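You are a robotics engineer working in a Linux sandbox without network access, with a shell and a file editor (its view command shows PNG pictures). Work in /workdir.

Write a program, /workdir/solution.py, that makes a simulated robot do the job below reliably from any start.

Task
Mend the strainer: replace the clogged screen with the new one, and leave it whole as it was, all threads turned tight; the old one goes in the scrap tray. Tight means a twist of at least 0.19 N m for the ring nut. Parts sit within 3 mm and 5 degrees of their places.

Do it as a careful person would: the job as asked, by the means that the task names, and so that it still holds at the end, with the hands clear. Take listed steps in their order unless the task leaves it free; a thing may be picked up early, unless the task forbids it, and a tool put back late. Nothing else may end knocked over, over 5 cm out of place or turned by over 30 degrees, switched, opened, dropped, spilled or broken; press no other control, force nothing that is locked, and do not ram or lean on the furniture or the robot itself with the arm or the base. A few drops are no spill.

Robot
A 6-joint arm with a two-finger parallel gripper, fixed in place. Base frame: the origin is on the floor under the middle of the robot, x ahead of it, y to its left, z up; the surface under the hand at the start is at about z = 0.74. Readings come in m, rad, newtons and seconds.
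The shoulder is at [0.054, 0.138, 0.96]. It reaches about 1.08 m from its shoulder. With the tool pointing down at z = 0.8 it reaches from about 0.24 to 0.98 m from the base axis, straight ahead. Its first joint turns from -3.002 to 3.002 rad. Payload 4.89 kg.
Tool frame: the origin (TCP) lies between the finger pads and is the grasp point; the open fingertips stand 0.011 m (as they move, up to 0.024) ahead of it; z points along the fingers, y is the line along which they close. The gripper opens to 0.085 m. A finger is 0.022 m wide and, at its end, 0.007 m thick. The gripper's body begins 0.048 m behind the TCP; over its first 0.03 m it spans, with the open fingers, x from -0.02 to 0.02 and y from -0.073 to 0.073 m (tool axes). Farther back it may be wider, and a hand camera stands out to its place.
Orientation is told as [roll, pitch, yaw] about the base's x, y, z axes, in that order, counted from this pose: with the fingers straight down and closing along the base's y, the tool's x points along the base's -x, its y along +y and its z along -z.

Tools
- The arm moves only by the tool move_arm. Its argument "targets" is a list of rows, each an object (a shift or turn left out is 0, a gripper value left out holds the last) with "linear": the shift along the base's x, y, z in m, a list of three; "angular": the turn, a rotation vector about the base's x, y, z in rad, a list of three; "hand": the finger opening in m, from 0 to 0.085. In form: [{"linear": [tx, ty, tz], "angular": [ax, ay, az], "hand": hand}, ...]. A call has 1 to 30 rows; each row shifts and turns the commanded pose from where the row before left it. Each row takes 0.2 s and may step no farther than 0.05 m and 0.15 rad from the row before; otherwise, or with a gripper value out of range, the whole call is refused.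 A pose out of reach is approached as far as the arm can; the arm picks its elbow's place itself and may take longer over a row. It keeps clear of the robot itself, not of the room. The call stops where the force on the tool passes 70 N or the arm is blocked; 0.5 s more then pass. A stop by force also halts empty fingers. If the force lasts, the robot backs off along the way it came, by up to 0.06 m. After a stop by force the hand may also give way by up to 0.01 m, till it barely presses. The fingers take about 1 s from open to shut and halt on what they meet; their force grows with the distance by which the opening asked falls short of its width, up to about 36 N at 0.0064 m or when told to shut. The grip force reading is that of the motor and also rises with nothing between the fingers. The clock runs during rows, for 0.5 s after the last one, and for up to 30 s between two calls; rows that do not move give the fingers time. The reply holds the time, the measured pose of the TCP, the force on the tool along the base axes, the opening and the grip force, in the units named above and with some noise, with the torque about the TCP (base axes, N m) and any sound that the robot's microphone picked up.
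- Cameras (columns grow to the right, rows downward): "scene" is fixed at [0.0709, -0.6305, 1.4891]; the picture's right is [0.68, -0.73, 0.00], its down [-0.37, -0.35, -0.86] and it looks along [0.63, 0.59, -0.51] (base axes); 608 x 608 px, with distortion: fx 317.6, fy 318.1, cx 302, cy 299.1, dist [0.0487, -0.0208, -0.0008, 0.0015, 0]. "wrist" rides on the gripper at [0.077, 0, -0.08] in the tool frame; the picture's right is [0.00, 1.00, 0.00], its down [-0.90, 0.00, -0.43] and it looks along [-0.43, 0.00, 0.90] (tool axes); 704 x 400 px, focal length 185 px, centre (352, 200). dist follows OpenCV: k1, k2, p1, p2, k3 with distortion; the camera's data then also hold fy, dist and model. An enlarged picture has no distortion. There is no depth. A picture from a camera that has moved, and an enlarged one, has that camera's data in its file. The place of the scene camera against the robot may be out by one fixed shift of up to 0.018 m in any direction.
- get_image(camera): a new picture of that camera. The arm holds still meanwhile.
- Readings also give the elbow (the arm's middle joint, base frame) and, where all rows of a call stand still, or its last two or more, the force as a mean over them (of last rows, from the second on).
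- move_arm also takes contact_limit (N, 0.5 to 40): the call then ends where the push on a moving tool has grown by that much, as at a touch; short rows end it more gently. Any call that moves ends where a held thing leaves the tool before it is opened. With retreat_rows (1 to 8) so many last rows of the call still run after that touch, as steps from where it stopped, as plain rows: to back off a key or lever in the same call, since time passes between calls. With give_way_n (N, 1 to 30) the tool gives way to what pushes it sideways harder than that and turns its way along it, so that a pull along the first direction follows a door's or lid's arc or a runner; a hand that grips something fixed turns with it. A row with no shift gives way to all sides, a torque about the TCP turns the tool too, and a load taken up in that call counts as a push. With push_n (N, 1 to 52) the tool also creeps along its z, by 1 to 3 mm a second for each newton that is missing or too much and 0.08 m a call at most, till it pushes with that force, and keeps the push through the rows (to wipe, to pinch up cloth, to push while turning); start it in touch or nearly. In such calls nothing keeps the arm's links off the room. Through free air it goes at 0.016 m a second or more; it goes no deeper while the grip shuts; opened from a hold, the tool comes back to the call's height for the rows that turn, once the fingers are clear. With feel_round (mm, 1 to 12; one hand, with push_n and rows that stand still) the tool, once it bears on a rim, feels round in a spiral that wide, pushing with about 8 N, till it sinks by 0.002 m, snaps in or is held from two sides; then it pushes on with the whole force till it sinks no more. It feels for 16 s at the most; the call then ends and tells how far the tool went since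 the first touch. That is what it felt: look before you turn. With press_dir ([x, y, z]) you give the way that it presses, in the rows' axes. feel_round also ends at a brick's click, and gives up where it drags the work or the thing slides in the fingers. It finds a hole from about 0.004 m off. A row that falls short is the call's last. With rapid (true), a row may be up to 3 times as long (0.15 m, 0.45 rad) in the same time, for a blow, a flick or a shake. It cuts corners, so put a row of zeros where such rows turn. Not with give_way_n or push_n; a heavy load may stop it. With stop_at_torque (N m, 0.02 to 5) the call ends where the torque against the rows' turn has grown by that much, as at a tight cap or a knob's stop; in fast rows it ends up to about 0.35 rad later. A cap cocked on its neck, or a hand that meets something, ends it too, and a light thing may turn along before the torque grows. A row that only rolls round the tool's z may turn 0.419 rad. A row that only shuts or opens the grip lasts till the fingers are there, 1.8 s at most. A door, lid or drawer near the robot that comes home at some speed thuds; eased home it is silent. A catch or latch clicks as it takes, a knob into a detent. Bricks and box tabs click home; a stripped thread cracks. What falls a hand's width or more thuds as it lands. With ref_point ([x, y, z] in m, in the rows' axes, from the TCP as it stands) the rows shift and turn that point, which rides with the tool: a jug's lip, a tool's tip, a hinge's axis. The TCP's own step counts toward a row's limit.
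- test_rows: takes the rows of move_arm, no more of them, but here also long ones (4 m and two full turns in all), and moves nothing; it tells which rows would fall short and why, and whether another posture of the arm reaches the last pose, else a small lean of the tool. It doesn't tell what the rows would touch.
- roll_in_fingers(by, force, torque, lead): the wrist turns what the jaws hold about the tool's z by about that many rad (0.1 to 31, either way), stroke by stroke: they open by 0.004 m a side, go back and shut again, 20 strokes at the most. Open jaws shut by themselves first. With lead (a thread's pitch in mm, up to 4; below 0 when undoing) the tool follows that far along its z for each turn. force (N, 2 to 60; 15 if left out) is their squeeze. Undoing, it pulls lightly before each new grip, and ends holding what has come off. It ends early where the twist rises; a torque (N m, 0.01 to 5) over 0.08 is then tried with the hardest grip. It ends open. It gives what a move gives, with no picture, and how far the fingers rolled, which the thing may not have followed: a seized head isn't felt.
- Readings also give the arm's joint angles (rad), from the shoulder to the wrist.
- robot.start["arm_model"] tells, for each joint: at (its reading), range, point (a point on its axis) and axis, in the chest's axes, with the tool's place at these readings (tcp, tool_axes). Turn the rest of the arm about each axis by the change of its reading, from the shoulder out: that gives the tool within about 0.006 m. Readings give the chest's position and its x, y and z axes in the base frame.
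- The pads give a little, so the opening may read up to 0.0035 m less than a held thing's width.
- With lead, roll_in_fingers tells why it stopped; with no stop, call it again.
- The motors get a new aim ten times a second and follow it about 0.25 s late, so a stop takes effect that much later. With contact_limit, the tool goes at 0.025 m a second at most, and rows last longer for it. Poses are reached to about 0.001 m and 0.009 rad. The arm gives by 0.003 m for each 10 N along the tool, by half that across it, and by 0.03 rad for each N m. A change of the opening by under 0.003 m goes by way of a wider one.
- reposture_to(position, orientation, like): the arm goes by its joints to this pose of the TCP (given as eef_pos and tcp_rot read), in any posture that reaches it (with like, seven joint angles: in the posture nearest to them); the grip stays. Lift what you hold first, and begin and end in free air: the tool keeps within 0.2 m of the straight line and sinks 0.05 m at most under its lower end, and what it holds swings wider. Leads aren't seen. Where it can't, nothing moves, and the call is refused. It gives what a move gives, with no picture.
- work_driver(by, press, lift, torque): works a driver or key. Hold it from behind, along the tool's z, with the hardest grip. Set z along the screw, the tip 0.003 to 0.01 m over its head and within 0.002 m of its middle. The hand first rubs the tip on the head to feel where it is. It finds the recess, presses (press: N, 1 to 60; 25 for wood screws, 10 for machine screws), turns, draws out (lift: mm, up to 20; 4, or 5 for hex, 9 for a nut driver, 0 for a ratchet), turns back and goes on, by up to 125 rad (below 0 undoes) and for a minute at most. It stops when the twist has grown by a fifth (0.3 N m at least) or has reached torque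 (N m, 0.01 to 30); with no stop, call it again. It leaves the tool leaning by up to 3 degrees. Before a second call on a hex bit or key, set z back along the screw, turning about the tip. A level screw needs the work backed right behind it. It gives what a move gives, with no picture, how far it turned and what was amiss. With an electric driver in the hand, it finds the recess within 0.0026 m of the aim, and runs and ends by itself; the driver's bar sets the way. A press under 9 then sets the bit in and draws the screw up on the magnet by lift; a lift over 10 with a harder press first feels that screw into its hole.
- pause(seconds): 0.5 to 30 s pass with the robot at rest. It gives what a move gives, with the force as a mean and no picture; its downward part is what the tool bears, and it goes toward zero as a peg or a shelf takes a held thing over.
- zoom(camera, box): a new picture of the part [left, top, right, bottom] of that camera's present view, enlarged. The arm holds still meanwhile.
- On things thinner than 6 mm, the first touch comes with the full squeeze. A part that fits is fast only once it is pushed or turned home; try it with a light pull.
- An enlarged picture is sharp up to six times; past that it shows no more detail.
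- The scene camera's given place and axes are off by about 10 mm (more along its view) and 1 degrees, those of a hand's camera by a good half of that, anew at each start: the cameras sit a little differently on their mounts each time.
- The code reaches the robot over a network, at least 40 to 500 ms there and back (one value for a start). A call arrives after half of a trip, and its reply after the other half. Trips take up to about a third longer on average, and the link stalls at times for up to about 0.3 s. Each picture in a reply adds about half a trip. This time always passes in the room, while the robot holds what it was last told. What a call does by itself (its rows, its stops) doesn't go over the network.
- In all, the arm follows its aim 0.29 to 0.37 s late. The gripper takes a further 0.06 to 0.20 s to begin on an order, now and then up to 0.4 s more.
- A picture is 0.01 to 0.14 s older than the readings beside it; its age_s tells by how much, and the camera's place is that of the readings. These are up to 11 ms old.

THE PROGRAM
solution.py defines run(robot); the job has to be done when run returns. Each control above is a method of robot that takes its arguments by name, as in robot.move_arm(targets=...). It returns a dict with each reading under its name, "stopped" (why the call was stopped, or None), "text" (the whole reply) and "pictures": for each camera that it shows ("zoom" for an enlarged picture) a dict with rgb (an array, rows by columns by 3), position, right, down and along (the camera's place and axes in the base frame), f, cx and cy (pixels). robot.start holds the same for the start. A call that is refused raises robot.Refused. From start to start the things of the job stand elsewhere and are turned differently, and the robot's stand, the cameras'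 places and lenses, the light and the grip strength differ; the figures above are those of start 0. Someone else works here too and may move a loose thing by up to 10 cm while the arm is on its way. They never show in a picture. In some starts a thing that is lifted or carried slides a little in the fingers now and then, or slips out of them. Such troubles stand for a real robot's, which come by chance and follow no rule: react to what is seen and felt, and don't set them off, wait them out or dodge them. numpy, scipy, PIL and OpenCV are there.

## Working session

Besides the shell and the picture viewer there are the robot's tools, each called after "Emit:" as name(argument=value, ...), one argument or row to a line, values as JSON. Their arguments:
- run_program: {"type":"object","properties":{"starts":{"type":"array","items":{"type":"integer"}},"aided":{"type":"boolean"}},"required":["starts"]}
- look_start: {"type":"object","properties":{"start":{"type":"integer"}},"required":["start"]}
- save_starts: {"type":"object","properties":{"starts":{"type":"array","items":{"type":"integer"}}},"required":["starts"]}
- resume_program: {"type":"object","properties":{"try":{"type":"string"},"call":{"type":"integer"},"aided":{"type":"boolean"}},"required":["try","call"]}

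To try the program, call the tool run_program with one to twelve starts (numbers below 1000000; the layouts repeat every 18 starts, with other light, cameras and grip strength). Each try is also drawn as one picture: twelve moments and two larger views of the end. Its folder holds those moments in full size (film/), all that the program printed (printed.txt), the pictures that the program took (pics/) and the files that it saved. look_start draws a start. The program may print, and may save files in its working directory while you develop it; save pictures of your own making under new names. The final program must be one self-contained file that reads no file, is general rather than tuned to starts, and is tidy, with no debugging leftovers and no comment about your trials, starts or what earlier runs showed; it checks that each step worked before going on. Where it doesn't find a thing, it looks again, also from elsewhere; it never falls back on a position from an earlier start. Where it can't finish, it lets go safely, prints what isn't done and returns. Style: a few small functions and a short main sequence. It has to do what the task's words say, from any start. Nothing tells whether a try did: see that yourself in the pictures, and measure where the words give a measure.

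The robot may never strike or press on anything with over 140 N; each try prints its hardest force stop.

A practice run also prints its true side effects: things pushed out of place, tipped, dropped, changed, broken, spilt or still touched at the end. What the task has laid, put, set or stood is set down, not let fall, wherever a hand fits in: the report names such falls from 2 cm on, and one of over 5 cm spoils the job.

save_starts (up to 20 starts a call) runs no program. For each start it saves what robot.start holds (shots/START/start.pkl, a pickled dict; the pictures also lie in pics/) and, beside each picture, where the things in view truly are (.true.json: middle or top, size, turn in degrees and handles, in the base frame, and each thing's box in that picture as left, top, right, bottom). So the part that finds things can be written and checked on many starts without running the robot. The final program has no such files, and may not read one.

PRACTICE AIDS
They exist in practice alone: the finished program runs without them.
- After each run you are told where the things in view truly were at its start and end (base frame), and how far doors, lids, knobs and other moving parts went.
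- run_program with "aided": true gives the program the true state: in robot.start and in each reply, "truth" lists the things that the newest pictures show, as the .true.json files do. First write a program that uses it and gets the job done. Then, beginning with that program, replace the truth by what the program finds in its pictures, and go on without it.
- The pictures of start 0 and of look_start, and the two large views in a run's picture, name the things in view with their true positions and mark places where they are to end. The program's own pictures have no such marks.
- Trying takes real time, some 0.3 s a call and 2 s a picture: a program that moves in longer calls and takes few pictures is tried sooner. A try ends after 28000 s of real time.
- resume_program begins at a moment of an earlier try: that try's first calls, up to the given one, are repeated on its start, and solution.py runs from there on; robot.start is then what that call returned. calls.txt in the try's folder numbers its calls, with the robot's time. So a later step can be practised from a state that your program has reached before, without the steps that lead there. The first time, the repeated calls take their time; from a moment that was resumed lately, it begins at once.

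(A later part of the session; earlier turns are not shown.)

```bash
cd /workdir; cat runs/$(ls runs | tail -1)/printed.txt
```

```text
  T new screen [0.456, 0.656, 0.776] 133.0 0 rel [-172.5  168.6 -272.4]
  not seen scrap tray
hand 14.8 [0.6631, 0.5217, 0.8307] [0.009, -0.005, 0.785] F [0.01, 0.26, 0.11] M [-0.01, 0.0, -0.01] 0.057 34.6  
undo 78.9 [0.6634, 0.5221, 0.8365] [0.011, -0.003, -3.039] F [-0.11, 0.06, 0.09] M [0.0, -0.01, -0.01] 0.0709 0.0  
['fingers rolled: -11.886', 'strokes: 6']
  T ring nut [0.663, 0.522, 0.817] -83.0 0 rel [ -0.4  -0.1 -19.5]
undo 126.9 [0.663, 0.5221, 0.8469] [0.011, -0.002, -3.026] F [0.2, -0.3, -0.3] M [-0.02, -0.02, 0.04] 0.0565 35.2 it has come off its thread and is still held 
['fingers rolled: -9.425', 'strokes: 4', 'stopped: it has come off its thread and is still held']
  T ring nut [0.663, 0.522, 0.827] 97.0 1 rel [  0.   -0.1 -19.9]
  T ring nut [0.663, 0.522, 0.899] 97.0 1 rel [ -0.1   0.  -20. ]
  T ring nut [0.612, 0.373, 0.81] -44.0 1 rel [ -0.5   0.4 -19.6]
STOP 142.6 [0.6153, 0.3735, 0.7701] [0.003, 0.0, 0.782] F [-0.2, -0.6, 0.9] M [0.0, -0.03, -0.01] 0.0565 35.6 stopped in row 5: the force on the tool changed by as much as was asked; the commanded pose now lies on the row's line, as far along as the tool got 
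hand 144.5 [0.6152, 0.3735, 0.7701] [0.003, 0.002, 0.782] F [-0.11, 0.08, -0.02] M [0.0, 0.01, 0.02] 0.077 0.1  
  T ring nut [0.615, 0.373, 0.75] -44.0 0 rel [   2.8   -0.5 -110.2]
  T strainer bowl [0.663, 0.522, 0.844] -45.0 0 rel [  0.7  -0.2 -77. ]
hand 156.9 [0.6635, 0.5218, 0.86] [0.003, 0.0, 0.782] F [0.06, -0.04, 0.19] M [0.01, -0.02, -0.01] 0.0378 34.8  
  T strainer bowl [0.663, 0.522, 0.844] -45.0 0 rel [ -0.5   0.2 -16. ]
  T strainer bowl [0.662, 0.522, 0.934] -45.0 0 rel [ -0.4  -0.3 -16.2]
  T strainer bowl [0.516, 0.471, 0.813] -45.0 0 rel [ -0.3  -0.2 -15.8]
STOP 168.3 [0.5148, 0.4727, 0.7878] [0.003, 0.0, 0.782] F [0.4, 0.3, 0.9] M [-0.01, -0.01, 0.02] 0.0378 34.9 stopped in row 5: the force on the tool changed by as much as was asked; the commanded pose now lies on the row's line, as far along as the tool got 
hand 170.1 [0.5148, 0.4727, 0.7878] [0.003, 0.0, 0.782] F [-0.07, 0.02, 0.19] M [0.0, 0.01, -0.01] 0.0584 0.1  
  T strainer bowl [0.515, 0.473, 0.772] -45.0 0 rel [  0.8   0.9 -88.3]
  T clogged screen [0.663, 0.522, 0.832] -45.0 0 rel [  0.   -0.1 -87.1]
hand 182.3 [0.6632, 0.5228, 0.8611] [0.001, -0.001, 0.782] F [0.13, 0.01, 0.13] M [0.0, 0.0, 0.02] 0.024 36.2  
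  T clogged screen [0.663, 0.522, 0.832] -45.0 0 rel [ -0.2  -0.8 -29.1]
  T clogged screen [0.664, 0.522, 0.92] -45.0 0 rel [ -0.6  -0.9 -28.8]
  T clogged screen [0.868, 0.247, 0.805] -45.0 0 rel [ -0.6  -0.3 -28.7]
STOP 194.5 [0.8677, 0.2451, 0.809] [0.001, -0.001, 0.782] F [-0.7, -0.2, 1.0] M [-0.03, -0.04, 0.01] 0.024 35.7 stopped in row 5: the force on the tool changed by as much as was asked; the commanded pose now lies on the row's line, as far along as the tool got 
hand 196.4 [0.8677, 0.2452, 0.8091] [0.001, -0.001, 0.782] F [-0.21, 0.08, 0.21] M [0.02, -0.01, 0.01] 0.0446 0.0  
  T clogged screen [0.867, 0.245, 0.78] -45.0 0 rel [ -0.9  -1.7 -83.6]
  T new screen [0.456, 0.656, 0.776] 133.0 0 rel [  -0.8    0.2 -140.6]
hand 213.7 [0.457, 0.6558, 0.8045] [0.002, -0.002, 0.782] F [0.04, 0.06, 0.23] M [-0.02, -0.01, 0.0] 0.0239 35.7  
  T new screen [0.456, 0.655, 0.776] 133.0 0 rel [ -1.   -0.8 -28.5]
  T new screen [0.456, 0.656, 0.923] 133.0 0 rel [ -0.2  -0.7 -28.6]
  T new screen [0.663, 0.522, 0.872] 133.0 0 rel [ -0.4  -0.6 -29.1]
over 227.2 [0.6638, 0.5231, 0.8801] [0.002, -0.002, 0.782] F [-0.3, 0.5, 0.2] M [-0.01, 0.01, -0.02] 0.0239 36.1  
  T new screen [0.663, 0.523, 0.852] 133.0 0 rel [ -0.8  -0.1 -28.1]
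STOP 230.0 [0.6641, 0.5231, 0.8606] [0.0, -0.002, 0.782] F [-0.6, 0.4, -0.1] M [-0.04, 0.0, -0.01] 0.0239 36.4 stopped in row 8: the force on the tool changed by as much as was asked; the commanded pose now lies on the row's line, as far along as the tool got 
in 230.0 [0.6641, 0.5231, 0.8606] [0.0, -0.002, 0.782] F [-0.6, 0.4, -0.1] M [-0.04, 0.0, -0.01] 0.0239 36.4 stopped in row 8: the force on the tool changed by as much as was asked; the commanded pose now lies on the row's line, as far along as the tool got 
  T new screen [0.664, 0.523, 0.832] 133.0 0 rel [ -0.1  -0.1 -28.6]
hand 232.6 [0.6641, 0.5231, 0.8606] [0.002, -0.002, 0.782] F [-0.25, -0.1, 0.01] M [0.02, 0.02, -0.03] 0.0504 0.0  
  T new screen [0.664, 0.523, 0.832] 133.0 0 rel [  2.2   0.4 -88.6]
  T strainer bowl [0.515, 0.473, 0.772] -45.0 0 rel [  -0.7    2.  -147.8]
hand 245.9 [0.5145, 0.4727, 0.7886] [0.002, -0.002, 0.782] F [0.0, 0.02, 0.16] M [-0.04, 0.02, 0.02] 0.0378 34.6  
  T strainer bowl [0.515, 0.473, 0.772] -45.0 0 rel [  0.5   0.3 -16.6]
  T strainer bowl [0.514, 0.474, 0.935] -45.0 0 rel [ -0.4  -0.4 -16.9]
  T strainer bowl [0.663, 0.523, 0.922] -45.0 0 rel [ -0.6   0.3 -17.5]
over 258.6 [0.6633, 0.5211, 0.9193] [0.002, -0.002, 0.782] F [0.4, 0.5, -0.9] M [-0.01, 0.03, 0.0] 0.0378 34.8  
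  T strainer bowl [0.663, 0.521, 0.902] -45.0 0 rel [ -0.3  -0.1 -17.3]
over 264.7 [0.6636, 0.5218, 0.865] [0.002, -0.002, 0.782] F [-0.3, 0.6, -0.3] M [-0.01, 0.02, -0.01] 0.0378 35.0  
  T strainer bowl [0.664, 0.522, 0.848] -45.0 0 rel [  0.4   0.2 -17. ]
STOP 266.6 [0.6645, 0.5209, 0.8607] [0.002, -0.002, 0.782] F [-0.5, 0.6, 0.3] M [0.0, -0.01, 0.0] 0.0378 35.1 stopped in row 3: the force on the tool changed by as much as was asked; the commanded pose now lies on the row's line, as far along as the tool got 
in 266.6 [0.6645, 0.5209, 0.8607] [0.002, -0.002, 0.782] F [-0.5, 0.6, 0.3] M [0.0, -0.01, 0.0] 0.0378 35.1 stopped in row 3: the force on the tool changed by as much as was asked; the commanded pose now lies on the row's line, as far along as the tool got 
  T strainer bowl [0.664, 0.521, 0.844] -45.0 0 rel [ -0.5   0.1 -16.7]
hand 268.8 [0.6645, 0.5209, 0.8607] [0.002, -0.002, 0.782] F [-0.15, 0.14, 0.21] M [-0.03, 0.02, 0.01] 0.0606 0.0  
  T strainer bowl [0.664, 0.521, 0.844] -45.0 0 rel [ -0.7  -0.7 -77.4]
  T ring nut [0.615, 0.373, 0.75] -44.0 0 rel [   2.6   -0.4 -170. ]
hand 282.3 [0.6156, 0.373, 0.7708] [0.002, -0.002, 0.782] F [-0.14, 0.13, 0.23] M [0.01, 0.01, 0.0] 0.0567 35.2  
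  T ring nut [0.616, 0.373, 0.75] -44.0 0 rel [  0.4   0.  -20.8]
  T ring nut [0.615, 0.373, 0.928] -44.0 0 rel [  0.3   0.  -21. ]
  T ring nut [0.664, 0.521, 0.91] -44.0 0 rel [  0.3   0.3 -21. ]
over 295.2 [0.6624, 0.5223, 0.9096] [0.002, -0.002, 0.782] F [0.3, -0.4, 0.5] M [-0.01, -0.03, 0.01] 0.0567 34.8  
  T ring nut [0.663, 0.522, 0.889] -44.0 0 rel [  0.6  -0.3 -20.6]
STOP 301.4 [0.6629, 0.5216, 0.8413] [0.002, -0.002, 0.782] F [-0.5, -0.5, 1.1] M [0.05, 0.0, 0.01] 0.0567 35.2 stopped in row 25: the force on the tool changed by as much as was asked; the commanded pose now lies on the row's line, as far along as the tool got 
in 301.4 [0.6629, 0.5216, 0.8413] [0.002, -0.002, 0.782] F [-0.5, -0.5, 1.1] M [0.05, 0.0, 0.01] 0.0567 35.2 stopped in row 25: the force on the tool changed by as much as was asked; the commanded pose now lies on the row's line, as far along as the tool got 
  T ring nut [0.663, 0.522, 0.82] -44.0 0 rel [  0.1   0.4 -21.3]
  T strainer bowl [0.664, 0.521, 0.844] -45.0 0 rel [ 1.1 -0.6  2.7]
do 368.8 [0.663, 0.5217, 0.8348] [0.009, -0.012, -1.997] F [-0.1, 0.03, -0.06] M [-0.01, 0.0, 0.0] 0.0707 0.0  
['fingers rolled: 18.5', 'strokes: 7']
  T ring nut [0.663, 0.522, 0.811] -24.0 0 rel [  0.    0.3 -23.8]
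do 391.4 [0.6629, 0.5219, 0.8359] [-0.007, 0.003, 0.616] F [0.0, -0.17, 0.14] M [-0.02, 0.01, 0.02] 0.0703 0.1 the twist at the wrist rose to the torque asked for 
['fingers rolled: 0.401', 'strokes: 2', 'stopped: the twist at the wrist rose to the torque asked for']
  T ring nut [0.663, 0.522, 0.811] -42.0 0 rel [  0.1   0.1 -24.9]
hand 393.4 [0.6629, 0.5219, 0.8359] [-0.007, 0.003, 0.616] F [-0.16, 0.02, 0.07] M [0.03, 0.01, 0.0] 0.0853 0.1  
```

Emit:
run_program(
  starts=[1,2,3,4,5,6,7,8,9,10,11,12],
  aided=true,
)

```text
start 1: the program ran to its end; ended at 442 s after 156 calls; force stops 0; side effects: none; picture: runs/009_start1/film.png
truly, at the start (base frame, m): new screen middle [0.523, 0.464, 0.776], turned -163.0 degrees; strainer bowl middle [0.663, 0.522, 0.844], turned -45.0 degrees; ring nut middle [0.663, 0.522, 0.811], turned -45.0 degrees; clogged screen middle [0.663, 0.522, 0.832], turned -45.0 degrees; scrap tray top [0.868, 0.246, 0.744], turned -45.0 degrees
truly, at the end (base frame, m): new screen middle [0.663, 0.522, 0.832], turned -164.0 degrees; strainer bowl middle [0.663, 0.522, 0.844], turned -37.0 degrees; ring nut middle [0.663, 0.522, 0.811], turned -33.0 degrees; clogged screen middle [0.87, 0.247, 0.78], turned -45.0 degrees; scrap tray top [0.868, 0.246, 0.744], turned -45.0 degrees; leaflet middle [0.906, 0.663, 0.873], turned -52.0 degrees; scrap tray middle [0.868, 0.246, 0.755], turned -45.0 degrees
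l changed by as much as was asked; the commanded pose now lies on the row's line, as far along as the tool got 
in 302.1 [0.663, 0.522, 0.8601] [0.0, 0.0, 0.78] F [-0.3, 0.8, 0.3] M [0.0, -0.01, 0.03] 0.0371 43.1 stopped in row 3: the force on the tool changed by as much as was asked; the commanded pose now lies on the row's line, as far along as the tool got 
  T strainer bowl [0.663, 0.522, 0.844] -37.0 0 rel [  0.    0.  -16.1]
hand 305.1 [0.663, 0.522, 0.8601] [0.0, 0.0, 0.78] F [-0.26, 0.03, 0.03] M [0.03, -0.02, 0.01] 0.0602 0.0  
  T strainer bowl [0.663, 0.522, 0.844] -37.0 0 rel [ -0.7  -0.8 -76. ]
  T ring nut [0.613, 0.374, 0.75] -38.0 0 rel [  -0.3    1.4 -169.9]
hand 322.6 [0.613, 0.3741, 0.7696] [0.002, 0.007, 0.787] F [0.02, 0.02, 0.04] M [-0.01, -0.01, 0.01] 0.0567 42.5  
  T ring nut [0.613, 0.374, 0.75] -38.0 0 rel [  0.   -0.1 -19.6]
  T ring nut [0.614, 0.373, 0.931] -38.0 0 rel [ -0.2  -0.3 -19.5]
  T ring nut [0.663, 0.521, 0.911] -36.0 0 rel [  0.5  -0.2 -20.1]
over 339.1 [0.6623, 0.523, 0.9081] [0.0, 0.002, 0.787] F [-0.8, -1.2, -0.3] M [-0.01, 0.05, 0.0] 0.0567 40.9  
  T ring nut [0.662, 0.523, 0.888] -36.0 0 rel [ -0.3   0.  -20.1]
STOP 345.9 [0.6635, 0.5222, 0.8404] [0.0, 0.002, 0.787] F [2.8, -3.6, -0.3] M [0.1, 0.09, -0.02] 0.056 40.7 stopped in row 25: the force on the tool changed by as much as was asked; the commanded pose now lies on the row's line, as far along as the tool got 
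in 345.9 [0.6635, 0.5222, 0.8404] [0.0, 0.002, 0.787] F [2.8, -3.6, -0.3] M [0.1, 0.09, -0.02] 0.056 40.7 stopped in row 25: the force on the tool changed by as much as was asked; the commanded pose now lies on the row's line, as far along as the tool got 
  T ring nut [0.663, 0.522, 0.82] -35.0 0 rel [ -0.5  -0.2 -20.4]
  T strainer bowl [0.663, 0.522, 0.844] -37.0 0 rel [-0.5 -0.2  3.6]
do 413.8 [0.6633, 0.5219, 0.8342] [0.001, -0.011, -1.991] F [-0.43, 0.27, -0.45] M [0.01, 0.02, 0.0] 0.0697 0.0  
['fingers rolled: 18.5', 'strokes: 7']
  T ring nut [0.663, 0.522, 0.811] -13.0 0 rel [ -0.3   0.1 -23.2]
do 437.0 [0.6631, 0.5218, 0.8352] [0.005, 0.005, 0.819] F [-0.26, 0.06, 0.12] M [-0.01, -0.01, -0.02] 0.0697 0.0 the twist at the wrist rose to the torque asked for 
['fingers rolled: 0.314', 'strokes: 2', 'stopped: the twist at the wrist rose to the torque asked for']
  T ring nut [0.663, 0.522, 0.811] -33.0 0 rel [ -0.1   0.2 -24.2]
hand 439.8 [0.6631, 0.5218, 0.8352] [0.005, 0.005, 0.819] F [-0.05, 0.03, 0.17] M [0.0, -0.03, -0.01] 0.0847 0.1

start 2: the program ran to its end; ended at 283 s after 113 calls; force stops 0; side effects: none; picture: runs/009_start2/film.png
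truly, at the start (base frame, m): new screen middle [0.306, 0.692, 0.776], turned 136.0 degrees; strainer bowl middle [0.628, 0.628, 0.844], turned -45.0 degrees; ring nut middle [0.628, 0.628, 0.811], turned -45.0 degrees; clogged screen middle [0.628, 0.628, 0.832], turned -45.0 degrees; scrap tray top [0.833, 0.352, 0.744], turned -45.0 degrees
truly, at the end (base frame, m): new screen middle [0.629, 0.627, 0.832], turned 136.0 degrees; strainer bowl middle [0.49, 0.51, 0.772], turned -44.0 degrees; ring nut middle [0.579, 0.481, 0.75], turned -45.0 degrees; clogged screen middle [0.833, 0.35, 0.78], turned -44.0 degrees; scrap tray top [0.833, 0.352, 0.744], turned -45.0 degrees; leaflet middle [0.823, 0.766, 0.873], turned -56.0 degrees; scrap tray middle [0.833, 0.352, 0.755], turned -45.0 degrees
78] F [-0.24, 0.02, -0.16] M [-0.03, -0.01, 0.0] 0.024 26.0  
  T clogged screen [0.628, 0.627, 0.832] -45.0 0 rel [ -1.   -0.6 -29.1]
  T clogged screen [0.627, 0.627, 0.921] -45.0 0 rel [ -0.8   0.3 -29.2]
  T clogged screen [0.832, 0.353, 0.804] -44.0 0 rel [  0.3  -0.6 -29.4]
STOP 209.4 [0.8341, 0.351, 0.8093] [-0.002, 0.003, 0.791] F [-0.2, 0.6, -0.1] M [-0.02, 0.01, 0.01] 0.024 25.8 stopped in row 5: the force on the tool changed by as much as was asked; the commanded pose now lies on the row's line, as far along as the tool got 
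hand 211.5 [0.8341, 0.351, 0.8093] [-0.002, 0.003, 0.791] F [-0.13, 0.2, -0.11] M [-0.01, -0.04, 0.0] 0.0446 0.1  
  T clogged screen [0.833, 0.35, 0.78] -44.0 0 rel [ -0.1  -2.1 -84.1]
  T new screen [0.306, 0.692, 0.776] 136.0 0 rel [   1.6   -0.2 -144.7]
hand 229.9 [0.3068, 0.6915, 0.8057] [-0.002, 0.004, 0.791] F [0.06, -0.01, 0.02] M [-0.03, 0.01, -0.01] 0.0238 25.3  
  T new screen [0.306, 0.691, 0.776] 136.0 1 rel [ -0.8  -0.5 -29.7]
  T new screen [0.305, 0.692, 0.921] 136.0 1 rel [  0.    0.1 -29.2]
  T new screen [0.628, 0.628, 0.87] 136.0 1 rel [ -0.2   0.2 -29.6]
over 248.6 [0.6292, 0.6275, 0.8795] [-0.002, -0.004, 0.782] F [0.1, -1.1, -0.4] M [0.01, -0.01, -0.05] 0.0238 25.8  
  T new screen [0.629, 0.627, 0.85] 136.0 1 rel [ -0.2  -0.5 -29.5]
STOP 252.1 [0.6291, 0.6274, 0.8614] [0.0, -0.002, 0.782] F [0.6, 0.8, 0.3] M [0.05, 0.02, 0.0] 0.0238 25.6 stopped in row 8: the force on the tool changed by as much as was asked; the commanded pose now lies on the row's line, as far along as the tool got 
in 252.1 [0.6291, 0.6274, 0.8614] [0.0, -0.002, 0.782] F [0.6, 0.8, 0.3] M [0.05, 0.02, 0.0] 0.0238 25.6 stopped in row 8: the force on the tool changed by as much as was asked; the commanded pose now lies on the row's line, as far along as the tool got 
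  T new screen [0.629, 0.627, 0.832] 136.0 0 rel [ -0.1  -0.4 -29.4]
hand 256.0 [0.6297, 0.6259, 0.8607] [0.0, -0.004, 0.782] F [-0.07, 0.12, -0.05] M [0.01, -0.01, -0.02] 0.0509 0.0  
  T new screen [0.629, 0.627, 0.832] 136.0 0 rel [  1.6  -1.6 -87.4]
  T strainer bowl [0.48, 0.58, 0.772] -45.0 0 rel [ 1.000e-01  9.000e-01 -1.488e+02]
hand 272.2 [0.4795, 0.5798, 0.7878] [0.0, -0.002, 0.782] F [0.07, 0.02, -0.07] M [0.01, -0.03, -0.02] 0.0001 20.8  
  T strainer bowl [0.49, 0.51, 0.772] -44.0 0 rel [ 10.5 -69.8 -15.8]
  T strainer bowl [0.49, 0.51, 0.772] -44.0 0 rel [  11.1  -68.5 -175.8]
  T strainer bowl [0.49, 0.51, 0.772] -44.0 0 rel [-137.7 -118.6 -167.5]
gave up

start 3: the program ran to its end; ended at 383 s after 158 calls; force stops 0; side effects: none; picture: runs/009_start3/film.png
truly, at the start (base frame, m): new screen middle [0.327, 0.75, 0.776], turned 33.0 degrees; strainer bowl middle [0.593, 0.663, 0.844], turned -45.0 degrees; ring nut middle [0.593, 0.663, 0.811], turned -45.0 degrees; clogged screen middle [0.593, 0.663, 0.832], turned -45.0 degrees; scrap tray top [0.798, 0.387, 0.744], turned -45.0 degrees; scrap tray middle [0.798, 0.387, 0.755], turned -45.0 degrees
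truly, at the end (base frame, m): new screen middle [0.593, 0.663, 0.832], turned 34.0 degrees; strainer bowl middle [0.593, 0.663, 0.844], turned -45.0 degrees; ring nut middle [0.593, 0.663, 0.811], turned -100.0 degrees; clogged screen middle [0.801, 0.388, 0.78], turned -36.0 degrees; scrap tray top [0.798, 0.387, 0.744], turned -45.0 degrees; leaflet middle [0.861, 0.747, 0.873], turned -53.0 degrees; scrap tray middle [0.798, 0.387, 0.755], turned -45.0 degrees
got 
in 253.7 [0.5929, 0.6613, 0.86] [0.002, -0.002, 0.784] F [0.2, -0.2, -0.7] M [-0.01, -0.02, 0.01] 0.0376 36.6 stopped in row 3: the force on the tool changed by as much as was asked; the commanded pose now lies on the row's line, as far along as the tool got 
  T strainer bowl [0.594, 0.662, 0.844] -45.0 0 rel [  1.1   0.7 -16. ]
hand 255.7 [0.5929, 0.6613, 0.86] [0.002, -0.002, 0.784] F [0.53, -0.01, 0.01] M [0.01, 0.04, -0.01] 0.0602 0.1  
  T strainer bowl [0.594, 0.662, 0.844] -45.0 0 rel [  3.4  -1.8 -75.7]
  T ring nut [0.538, 0.523, 0.75] -45.0 0 rel [  -9.2    8.4 -168.2]
  T ring nut [0.538, 0.523, 0.75] -45.0 0 rel [ 9.000e-01  1.000e-01 -1.699e+02]
hand 270.0 [0.5377, 0.5223, 0.7693] [0.002, -0.002, 0.784] F [0.04, -0.12, 0.28] M [0.01, 0.0, -0.01] 0.057 34.2  
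  T ring nut [0.538, 0.523, 0.75] -45.0 0 rel [  0.3   0.7 -19.3]
  T ring nut [0.536, 0.522, 0.931] -45.0 0 rel [  0.5   0.8 -19.2]
  T ring nut [0.594, 0.664, 0.911] -45.0 0 rel [  1.1   0.6 -20. ]
over 282.1 [0.5917, 0.6616, 0.9087] [0.002, -0.002, 0.784] F [0.5, -0.2, 0.1] M [0.01, -0.02, -0.03] 0.057 35.1  
  T ring nut [0.592, 0.662, 0.889] -45.0 0 rel [  0.3   0.4 -19.7]
STOP 288.0 [0.5921, 0.6626, 0.8397] [0.004, -0.002, 0.784] F [-3.0, -0.1, 0.4] M [0.01, 0.0, 0.02] 0.057 35.0 stopped in row 25: the force on the tool changed by as much as was asked; the commanded pose now lies on the row's line, as far along as the tool got 
in 288.0 [0.5921, 0.6626, 0.8397] [0.004, -0.002, 0.784] F [-3.0, -0.1, 0.4] M [0.01, 0.0, 0.02] 0.057 35.0 stopped in row 25: the force on the tool changed by as much as was asked; the commanded pose now lies on the row's line, as far along as the tool got 
  T ring nut [0.593, 0.663, 0.82] -45.0 0 rel [  0.9   0.4 -19.7]
  T strainer bowl [0.594, 0.662, 0.844] -45.0 0 rel [ 1.9 -0.6  4.3]
do 355.3 [0.5921, 0.663, 0.8331] [0.009, -0.011, -1.826] F [-0.28, -0.13, -0.34] M [0.01, -0.01, 0.02] 0.0708 0.1  
['fingers rolled: 18.326', 'strokes: 7']
  T ring nut [0.593, 0.663, 0.812] -15.0 0 rel [  0.9   0.  -21.1]
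do 380.0 [0.592, 0.6637, 0.8336] [-0.026, -0.01, -0.112] F [0.0, 0.25, -0.12] M [-0.02, 0.03, -0.03] 0.0715 0.2 the twist at the wrist rose to the torque asked for 
['fingers rolled: 1.361', 'strokes: 3', 'stopped: the twist at the wrist rose to the torque asked for']
  T ring nut [0.593, 0.663, 0.811] -100.0 0 rel [  1.   -0.7 -22.6]
hand 382.0 [0.592, 0.6637, 0.8336] [-0.026, -0.01, -0.112] F [0.05, 0.0, -0.09] M [0.01, 0.01, -0.01] 0.0852 0.1

start 4: the program ran to its end; ended at 353 s after 156 calls; force stops 0; side effects: none; picture: runs/009_start4/film.png
truly, at the start (base frame, m): new screen middle [0.399, 0.459, 0.776], turned -89.0 degrees; strainer bowl middle [0.451, 0.593, 0.844], turned -45.0 degrees; ring nut middle [0.451, 0.593, 0.811], turned -45.0 degrees; clogged screen middle [0.451, 0.593, 0.832], turned -45.0 degrees; scrap tray top [0.656, 0.317, 0.744], turned -45.0 degrees; scrap tray middle [0.656, 0.317, 0.755], turned -45.0 degrees
truly, at the end (base frame, m): new screen middle [0.451, 0.593, 0.832], turned -89.0 degrees; strainer bowl middle [0.451, 0.593, 0.844], turned -53.0 degrees; ring nut middle [0.451, 0.593, 0.811], turned -43.0 degrees; clogged screen middle [0.657, 0.317, 0.78], turned -45.0 degrees; scrap tray top [0.656, 0.317, 0.744], turned -45.0 degrees; leaflet middle [0.519, 0.818, 0.873], turned -31.0 degrees; scrap tray middle [0.656, 0.317, 0.755], turned -45.0 degrees
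ommanded pose now lies on the row's line, as far along as the tool got 
in 232.9 [0.4507, 0.5929, 0.8602] [0.002, -0.002, 0.789] F [-0.3, 0.0, -1.3] M [-0.01, 0.0, -0.01] 0.0373 41.9 stopped in row 3: the force on the tool changed by as much as was asked; the commanded pose now lies on the row's line, as far along as the tool got 
  T strainer bowl [0.451, 0.593, 0.844] -53.0 0 rel [  0.3   0.1 -16.2]
hand 234.7 [0.4507, 0.5929, 0.8602] [0.002, -0.002, 0.789] F [-0.11, 0.19, 0.07] M [0.0, -0.01, -0.03] 0.0599 0.0  
  T strainer bowl [0.451, 0.593, 0.844] -53.0 0 rel [  0.4   0.2 -77.1]
  T ring nut [0.302, 0.544, 0.75] -43.0 0 rel [  -1.1    0.6 -168.8]
hand 245.9 [0.3029, 0.5446, 0.7697] [0.001, -0.002, 0.789] F [0.02, -0.02, -0.09] M [0.01, -0.01, 0.01] 0.0567 40.4  
  T ring nut [0.302, 0.544, 0.75] -43.0 0 rel [ -0.9  -0.6 -19.7]
  T ring nut [0.303, 0.542, 0.93] -43.0 0 rel [ -0.9  -0.7 -19.3]
  T ring nut [0.45, 0.593, 0.91] -43.0 0 rel [ -0.7  -0.5 -19.5]
over 256.3 [0.4522, 0.5937, 0.9079] [0.001, -0.002, 0.789] F [0.0, 0.1, -0.8] M [0.02, -0.03, 0.0] 0.0567 40.8  
  T ring nut [0.451, 0.593, 0.888] -43.0 0 rel [ -1.2  -0.7 -19.9]
STOP 262.0 [0.4518, 0.5935, 0.8401] [0.001, -0.002, 0.789] F [-0.2, 1.1, 0.4] M [-0.02, 0.01, -0.02] 0.0567 40.3 stopped in row 25: the force on the tool changed by as much as was asked; the commanded pose now lies on the row's line, as far along as the tool got 
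in 262.0 [0.4518, 0.5935, 0.8401] [0.001, -0.002, 0.789] F [-0.2, 1.1, 0.4] M [-0.02, 0.01, -0.02] 0.0567 40.3 stopped in row 25: the force on the tool changed by as much as was asked; the commanded pose now lies on the row's line, as far along as the tool got 
  T ring nut [0.451, 0.593, 0.82] -43.0 0 rel [ -0.8  -0.5 -20.1]
  T strainer bowl [0.451, 0.593, 0.844] -53.0 0 rel [-0.8 -0.5  3.9]
do 327.0 [0.4508, 0.5927, 0.8337] [0.012, -0.009, -1.827] F [-0.55, 0.08, -0.38] M [-0.02, -0.01, -0.02] 0.0707 0.0  
['fingers rolled: 18.326', 'strokes: 7']
  T ring nut [0.451, 0.593, 0.812] -12.0 0 rel [  0.2   0.3 -21.7]
do 349.8 [0.4505, 0.5929, 0.8336] [-0.016, -0.003, 0.754] F [-0.41, -0.45, -0.1] M [0.02, -0.01, -0.02] 0.0707 0.1 the twist at the wrist rose to the torque asked for 
['fingers rolled: 0.332', 'strokes: 2', 'stopped: the twist at the wrist rose to the torque asked for']
  T ring nut [0.451, 0.593, 0.811] -43.0 0 rel [  0.5   0.1 -22.6]
hand 351.5 [0.4505, 0.5929, 0.8336] [-0.018, -0.003, 0.754] F [0.14, 0.07, -0.24] M [-0.04, 0.02, -0.01] 0.085 0.1

start 5: the program ran to its end; ended at 368 s after 156 calls; force stops 0; side effects: none; picture: runs/009_start5/film.png
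truly, at the start (base frame, m): new screen middle [0.525, 0.646, 0.776], turned -80.0 degrees; strainer bowl middle [0.628, 0.628, 0.844], turned -45.0 degrees; ring nut middle [0.628, 0.628, 0.811], turned -45.0 degrees; clogged screen middle [0.628, 0.628, 0.832], turned -45.0 degrees; scrap tray top [0.833, 0.352, 0.744], turned -45.0 degrees
truly, at the end (base frame, m): new screen middle [0.628, 0.627, 0.832], turned -80.0 degrees; strainer bowl middle [0.628, 0.627, 0.844], turned -45.0 degrees; ring nut middle [0.628, 0.628, 0.811], turned -42.0 degrees; clogged screen middle [0.832, 0.353, 0.78], turned -45.0 degrees; scrap tray top [0.833, 0.352, 0.744], turned -45.0 degrees; leaflet middle [0.886, 0.807, 0.873], turned -47.0 degrees; scrap tray middle [0.833, 0.352, 0.755], turned -45.0 degrees
by as much as was asked; the commanded pose now lies on the row's line, as far along as the tool got 
in 245.4 [0.6282, 0.6272, 0.8592] [0.004, 0.002, 0.783] F [0.3, 0.2, 0.1] M [0.0, -0.01, -0.05] 0.0373 30.2 stopped in row 3: the force on the tool changed by as much as was asked; the commanded pose now lies on the row's line, as far along as the tool got 
  T strainer bowl [0.628, 0.627, 0.844] -45.0 0 rel [ -0.2  -0.2 -15.2]
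hand 247.2 [0.6282, 0.6272, 0.8592] [0.004, 0.002, 0.783] F [-0.04, -0.07, 0.18] M [0.0, 0.01, 0.01] 0.0606 0.1  
  T strainer bowl [0.628, 0.627, 0.844] -45.0 0 rel [  0.1  -1.9 -75.7]
  T ring nut [0.58, 0.48, 0.75] -44.0 0 rel [   1.7    1.7 -169.7]
hand 259.2 [0.5806, 0.4804, 0.77] [0.004, 0.002, 0.784] F [-0.09, 0.07, 0.01] M [0.01, 0.01, 0.03] 0.0567 29.9  
  T ring nut [0.58, 0.48, 0.75] -44.0 0 rel [ -0.6  -0.4 -20. ]
  T ring nut [0.579, 0.478, 0.93] -44.0 0 rel [ -0.5  -0.7 -20.3]
  T ring nut [0.627, 0.627, 0.911] -44.0 0 rel [ -1.1  -0.6 -19.9]
over 270.2 [0.6289, 0.6287, 0.9085] [0.004, 0.002, 0.784] F [-0.4, 0.1, -0.2] M [-0.02, -0.01, -0.02] 0.0567 30.5  
  T ring nut [0.628, 0.628, 0.888] -44.0 0 rel [ -0.9  -0.7 -20.5]
STOP 276.1 [0.6288, 0.6288, 0.8403] [0.004, 0.002, 0.784] F [-3.0, 0.3, -1.5] M [0.05, -0.02, 0.0] 0.0567 30.7 stopped in row 25: the force on the tool changed by as much as was asked; the commanded pose now lies on the row's line, as far along as the tool got 
in 276.1 [0.6288, 0.6288, 0.8403] [0.004, 0.002, 0.784] F [-3.0, 0.3, -1.5] M [0.05, -0.02, 0.0] 0.0567 30.7 stopped in row 25: the force on the tool changed by as much as was asked; the commanded pose now lies on the row's line, as far along as the tool got 
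  T ring nut [0.628, 0.628, 0.82] -44.0 0 rel [ -0.8  -0.8 -20.3]
  T strainer bowl [0.628, 0.627, 0.844] -45.0 0 rel [-0.8 -1.8  3.7]
do 343.4 [0.6279, 0.628, 0.833] [-0.003, 0.002, -2.006] F [-0.25, 0.0, -0.18] M [-0.03, -0.01, -0.03] 0.0712 0.1  
['fingers rolled: 18.5', 'strokes: 7']
  T ring nut [0.628, 0.628, 0.811] -24.0 0 rel [  0.1   0.  -22. ]
do 365.3 [0.6277, 0.6279, 0.833] [0.001, 0.005, 0.726] F [0.03, -0.03, -0.13] M [0.0, 0.0, 0.0] 0.0709 0.1 the twist at the wrist rose to the torque asked for 
['fingers rolled: 0.314', 'strokes: 2', 'stopped: the twist at the wrist rose to the torque asked for']
  T ring nut [0.628, 0.628, 0.811] -42.0 0 rel [  0.3   0.1 -22. ]
hand 367.1 [0.6278, 0.6279, 0.8331] [0.001, 0.005, 0.726] F [0.0, -0.09, 0.05] M [0.02, 0.01, 0.01] 0.0852 0.0

start 6: the program ran to its end; ended at 374 s after 156 calls; force stops 0; side effects: none; picture: runs/009_start6/film.png
truly, at the start (base frame, m): new screen middle [0.555, 0.683, 0.776], turned 163.0 degrees; strainer bowl middle [0.522, 0.593, 0.844], turned -45.0 degrees; ring nut middle [0.522, 0.593, 0.811], turned -45.0 degrees; clogged screen middle [0.522, 0.593, 0.832], turned -45.0 degrees; scrap tray top [0.727, 0.317, 0.744], turned -45.0 degrees
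truly, at the end (base frame, m): new screen middle [0.522, 0.593, 0.832], turned 163.0 degrees; strainer bowl middle [0.523, 0.593, 0.844], turned -45.0 degrees; ring nut middle [0.522, 0.593, 0.811], turned -88.0 degrees; clogged screen middle [0.727, 0.317, 0.78], turned -45.0 degrees; scrap tray top [0.727, 0.317, 0.744], turned -45.0 degrees; leaflet middle [0.782, 0.704, 0.873], turned -55.0 degrees; scrap tray middle [0.727, 0.317, 0.755], turned -45.0 degrees
 much as was asked; the commanded pose now lies on the row's line, as far along as the tool got 
in 245.8 [0.5222, 0.5918, 0.8603] [0.004, 0.002, 0.784] F [0.0, 0.1, 0.8] M [0.02, -0.03, 0.0] 0.0375 41.6 stopped in row 3: the force on the tool changed by as much as was asked; the commanded pose now lies on the row's line, as far along as the tool got 
  T strainer bowl [0.523, 0.593, 0.844] -45.0 0 rel [  0.8   1.2 -16.3]
hand 247.8 [0.5222, 0.5918, 0.8603] [0.004, 0.002, 0.784] F [0.1, -0.01, 0.14] M [-0.02, 0.02, 0.06] 0.0602 0.1  
  T strainer bowl [0.523, 0.593, 0.844] -45.0 0 rel [  0.9   1.1 -76.2]
  T ring nut [0.472, 0.445, 0.75] -44.0 0 rel [  -0.4   -0.6 -169.3]
hand 260.4 [0.4724, 0.4452, 0.77] [0.003, 0.002, 0.783] F [-0.06, 0.0, 0.32] M [-0.02, -0.01, 0.04] 0.0568 41.7  
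  T ring nut [0.472, 0.445, 0.75] -44.0 0 rel [ -0.4  -0.2 -20. ]
  T ring nut [0.472, 0.445, 0.93] -44.0 0 rel [ -0.3  -0.3 -20.4]
  T ring nut [0.521, 0.593, 0.908] -44.0 0 rel [ -0.6  -0.3 -20.6]
over 273.3 [0.5228, 0.5937, 0.9076] [0.003, 0.003, 0.783] F [0.5, -0.3, -1.2] M [-0.02, 0.01, -0.04] 0.0568 41.6  
  T ring nut [0.523, 0.594, 0.887] -44.0 0 rel [  0.2   0.3 -20.6]
STOP 279.2 [0.5222, 0.5929, 0.8404] [0.004, 0.002, 0.785] F [-1.2, -2.3, -1.9] M [0.0, -0.05, 0.0] 0.0568 41.4 stopped in row 25: the force on the tool changed by as much as was asked; the commanded pose now lies on the row's line, as far along as the tool got 
in 279.2 [0.5222, 0.5929, 0.8404] [0.004, 0.002, 0.785] F [-1.2, -2.3, -1.9] M [0.0, -0.05, 0.0] 0.0568 41.4 stopped in row 25: the force on the tool changed by as much as was asked; the commanded pose now lies on the row's line, as far along as the tool got 
  T ring nut [0.522, 0.593, 0.82] -44.0 0 rel [ -0.2   0.1 -20.4]
  T strainer bowl [0.523, 0.593, 0.844] -45.0 0 rel [0.8 0.1 3.6]
do 345.9 [0.5216, 0.5925, 0.8351] [-0.006, 0.003, -1.845] F [-0.03, 0.0, -0.41] M [0.05, 0.01, 0.01] 0.0708 0.2  
['fingers rolled: 18.326', 'strokes: 7']
  T ring nut [0.522, 0.593, 0.812] -14.0 0 rel [  0.4   0.5 -23.1]
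do 370.2 [0.5214, 0.5927, 0.8354] [0.003, 0.007, -0.202] F [0.13, 0.0, 0.17] M [0.01, -0.02, 0.01] 0.07 0.1 the twist at the wrist rose to the torque asked for 
['fingers rolled: 1.518', 'strokes: 3', 'stopped: the twist at the wrist rose to the torque asked for']
  T ring nut [0.522, 0.593, 0.811] -88.0 0 rel [  0.6   0.3 -24.4]
hand 372.2 [0.5213, 0.5926, 0.8354] [0.003, 0.007, -0.202] F [-0.08, 0.21, -0.11] M [0.02, 0.0, -0.01] 0.0853 0.1

start 7: the program ran to its end; ended at 401 s after 156 calls; force stops 0; side effects: none; picture: runs/009_start7/film.png
truly, at the start (base frame, m): new screen middle [0.328, 0.677, 0.776], turned 162.0 degrees; strainer bowl middle [0.557, 0.557, 0.844], turned -45.0 degrees; ring nut middle [0.557, 0.557, 0.811], turned -45.0 degrees; clogged screen middle [0.557, 0.557, 0.832], turned -45.0 degrees; scrap tray top [0.762, 0.282, 0.744], turned -45.0 degrees
truly, at the end (base frame, m): new screen middle [0.556, 0.557, 0.832], turned 162.0 degrees; strainer bowl middle [0.557, 0.557, 0.844], turned -45.0 degrees; ring nut middle [0.557, 0.557, 0.811], turned -73.0 degrees; clogged screen middle [0.762, 0.282, 0.78], turned -58.0 degrees; scrap tray top [0.762, 0.282, 0.744], turned -45.0 degrees; leaflet middle [0.722, 0.774, 0.873], turned -40.0 degrees; scrap tray middle [0.762, 0.282, 0.755], turned -45.0 degrees
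changed by as much as was asked; the commanded pose now lies on the row's line, as far along as the tool got 
in 269.4 [0.5566, 0.556, 0.8595] [0.0, 0.002, 0.787] F [0.9, 0.5, 0.3] M [0.03, 0.0, -0.03] 0.0377 36.9 stopped in row 3: the force on the tool changed by as much as was asked; the commanded pose now lies on the row's line, as far along as the tool got 
  T strainer bowl [0.557, 0.556, 0.844] -45.0 0 rel [  0.4   0.  -15.5]
hand 271.6 [0.5566, 0.556, 0.8596] [0.0, 0.002, 0.787] F [0.23, -0.15, -0.05] M [-0.01, 0.03, 0.01] 0.0604 0.1  
  T strainer bowl [0.557, 0.556, 0.844] -45.0 0 rel [ -0.6  -1.3 -76.4]
  T ring nut [0.508, 0.409, 0.75] -46.0 0 rel [   0.8   -0.8 -169.7]
hand 285.5 [0.5081, 0.4091, 0.7696] [0.0, 0.002, 0.787] F [-0.13, -0.15, 0.17] M [-0.01, 0.0, -0.03] 0.0566 36.0  
  T ring nut [0.508, 0.409, 0.75] -46.0 0 rel [ -0.1  -0.1 -19.6]
  T ring nut [0.507, 0.41, 0.93] -46.0 0 rel [ -0.4   0.4 -19.4]
  T ring nut [0.557, 0.556, 0.911] -46.0 0 rel [ -0.5  -0.1 -19.5]
over 299.0 [0.5574, 0.5568, 0.9076] [0.0, 0.002, 0.787] F [-0.5, 0.5, -0.6] M [0.02, 0.02, 0.01] 0.0566 35.8  
  T ring nut [0.557, 0.557, 0.888] -46.0 0 rel [ -0.4   0.2 -19.6]
STOP 305.1 [0.5575, 0.5575, 0.8401] [0.0, 0.0, 0.787] F [0.0, 0.7, 0.9] M [0.08, -0.03, -0.01] 0.0566 36.2 stopped in row 25: the force on the tool changed by as much as was asked; the commanded pose now lies on the row's line, as far along as the tool got 
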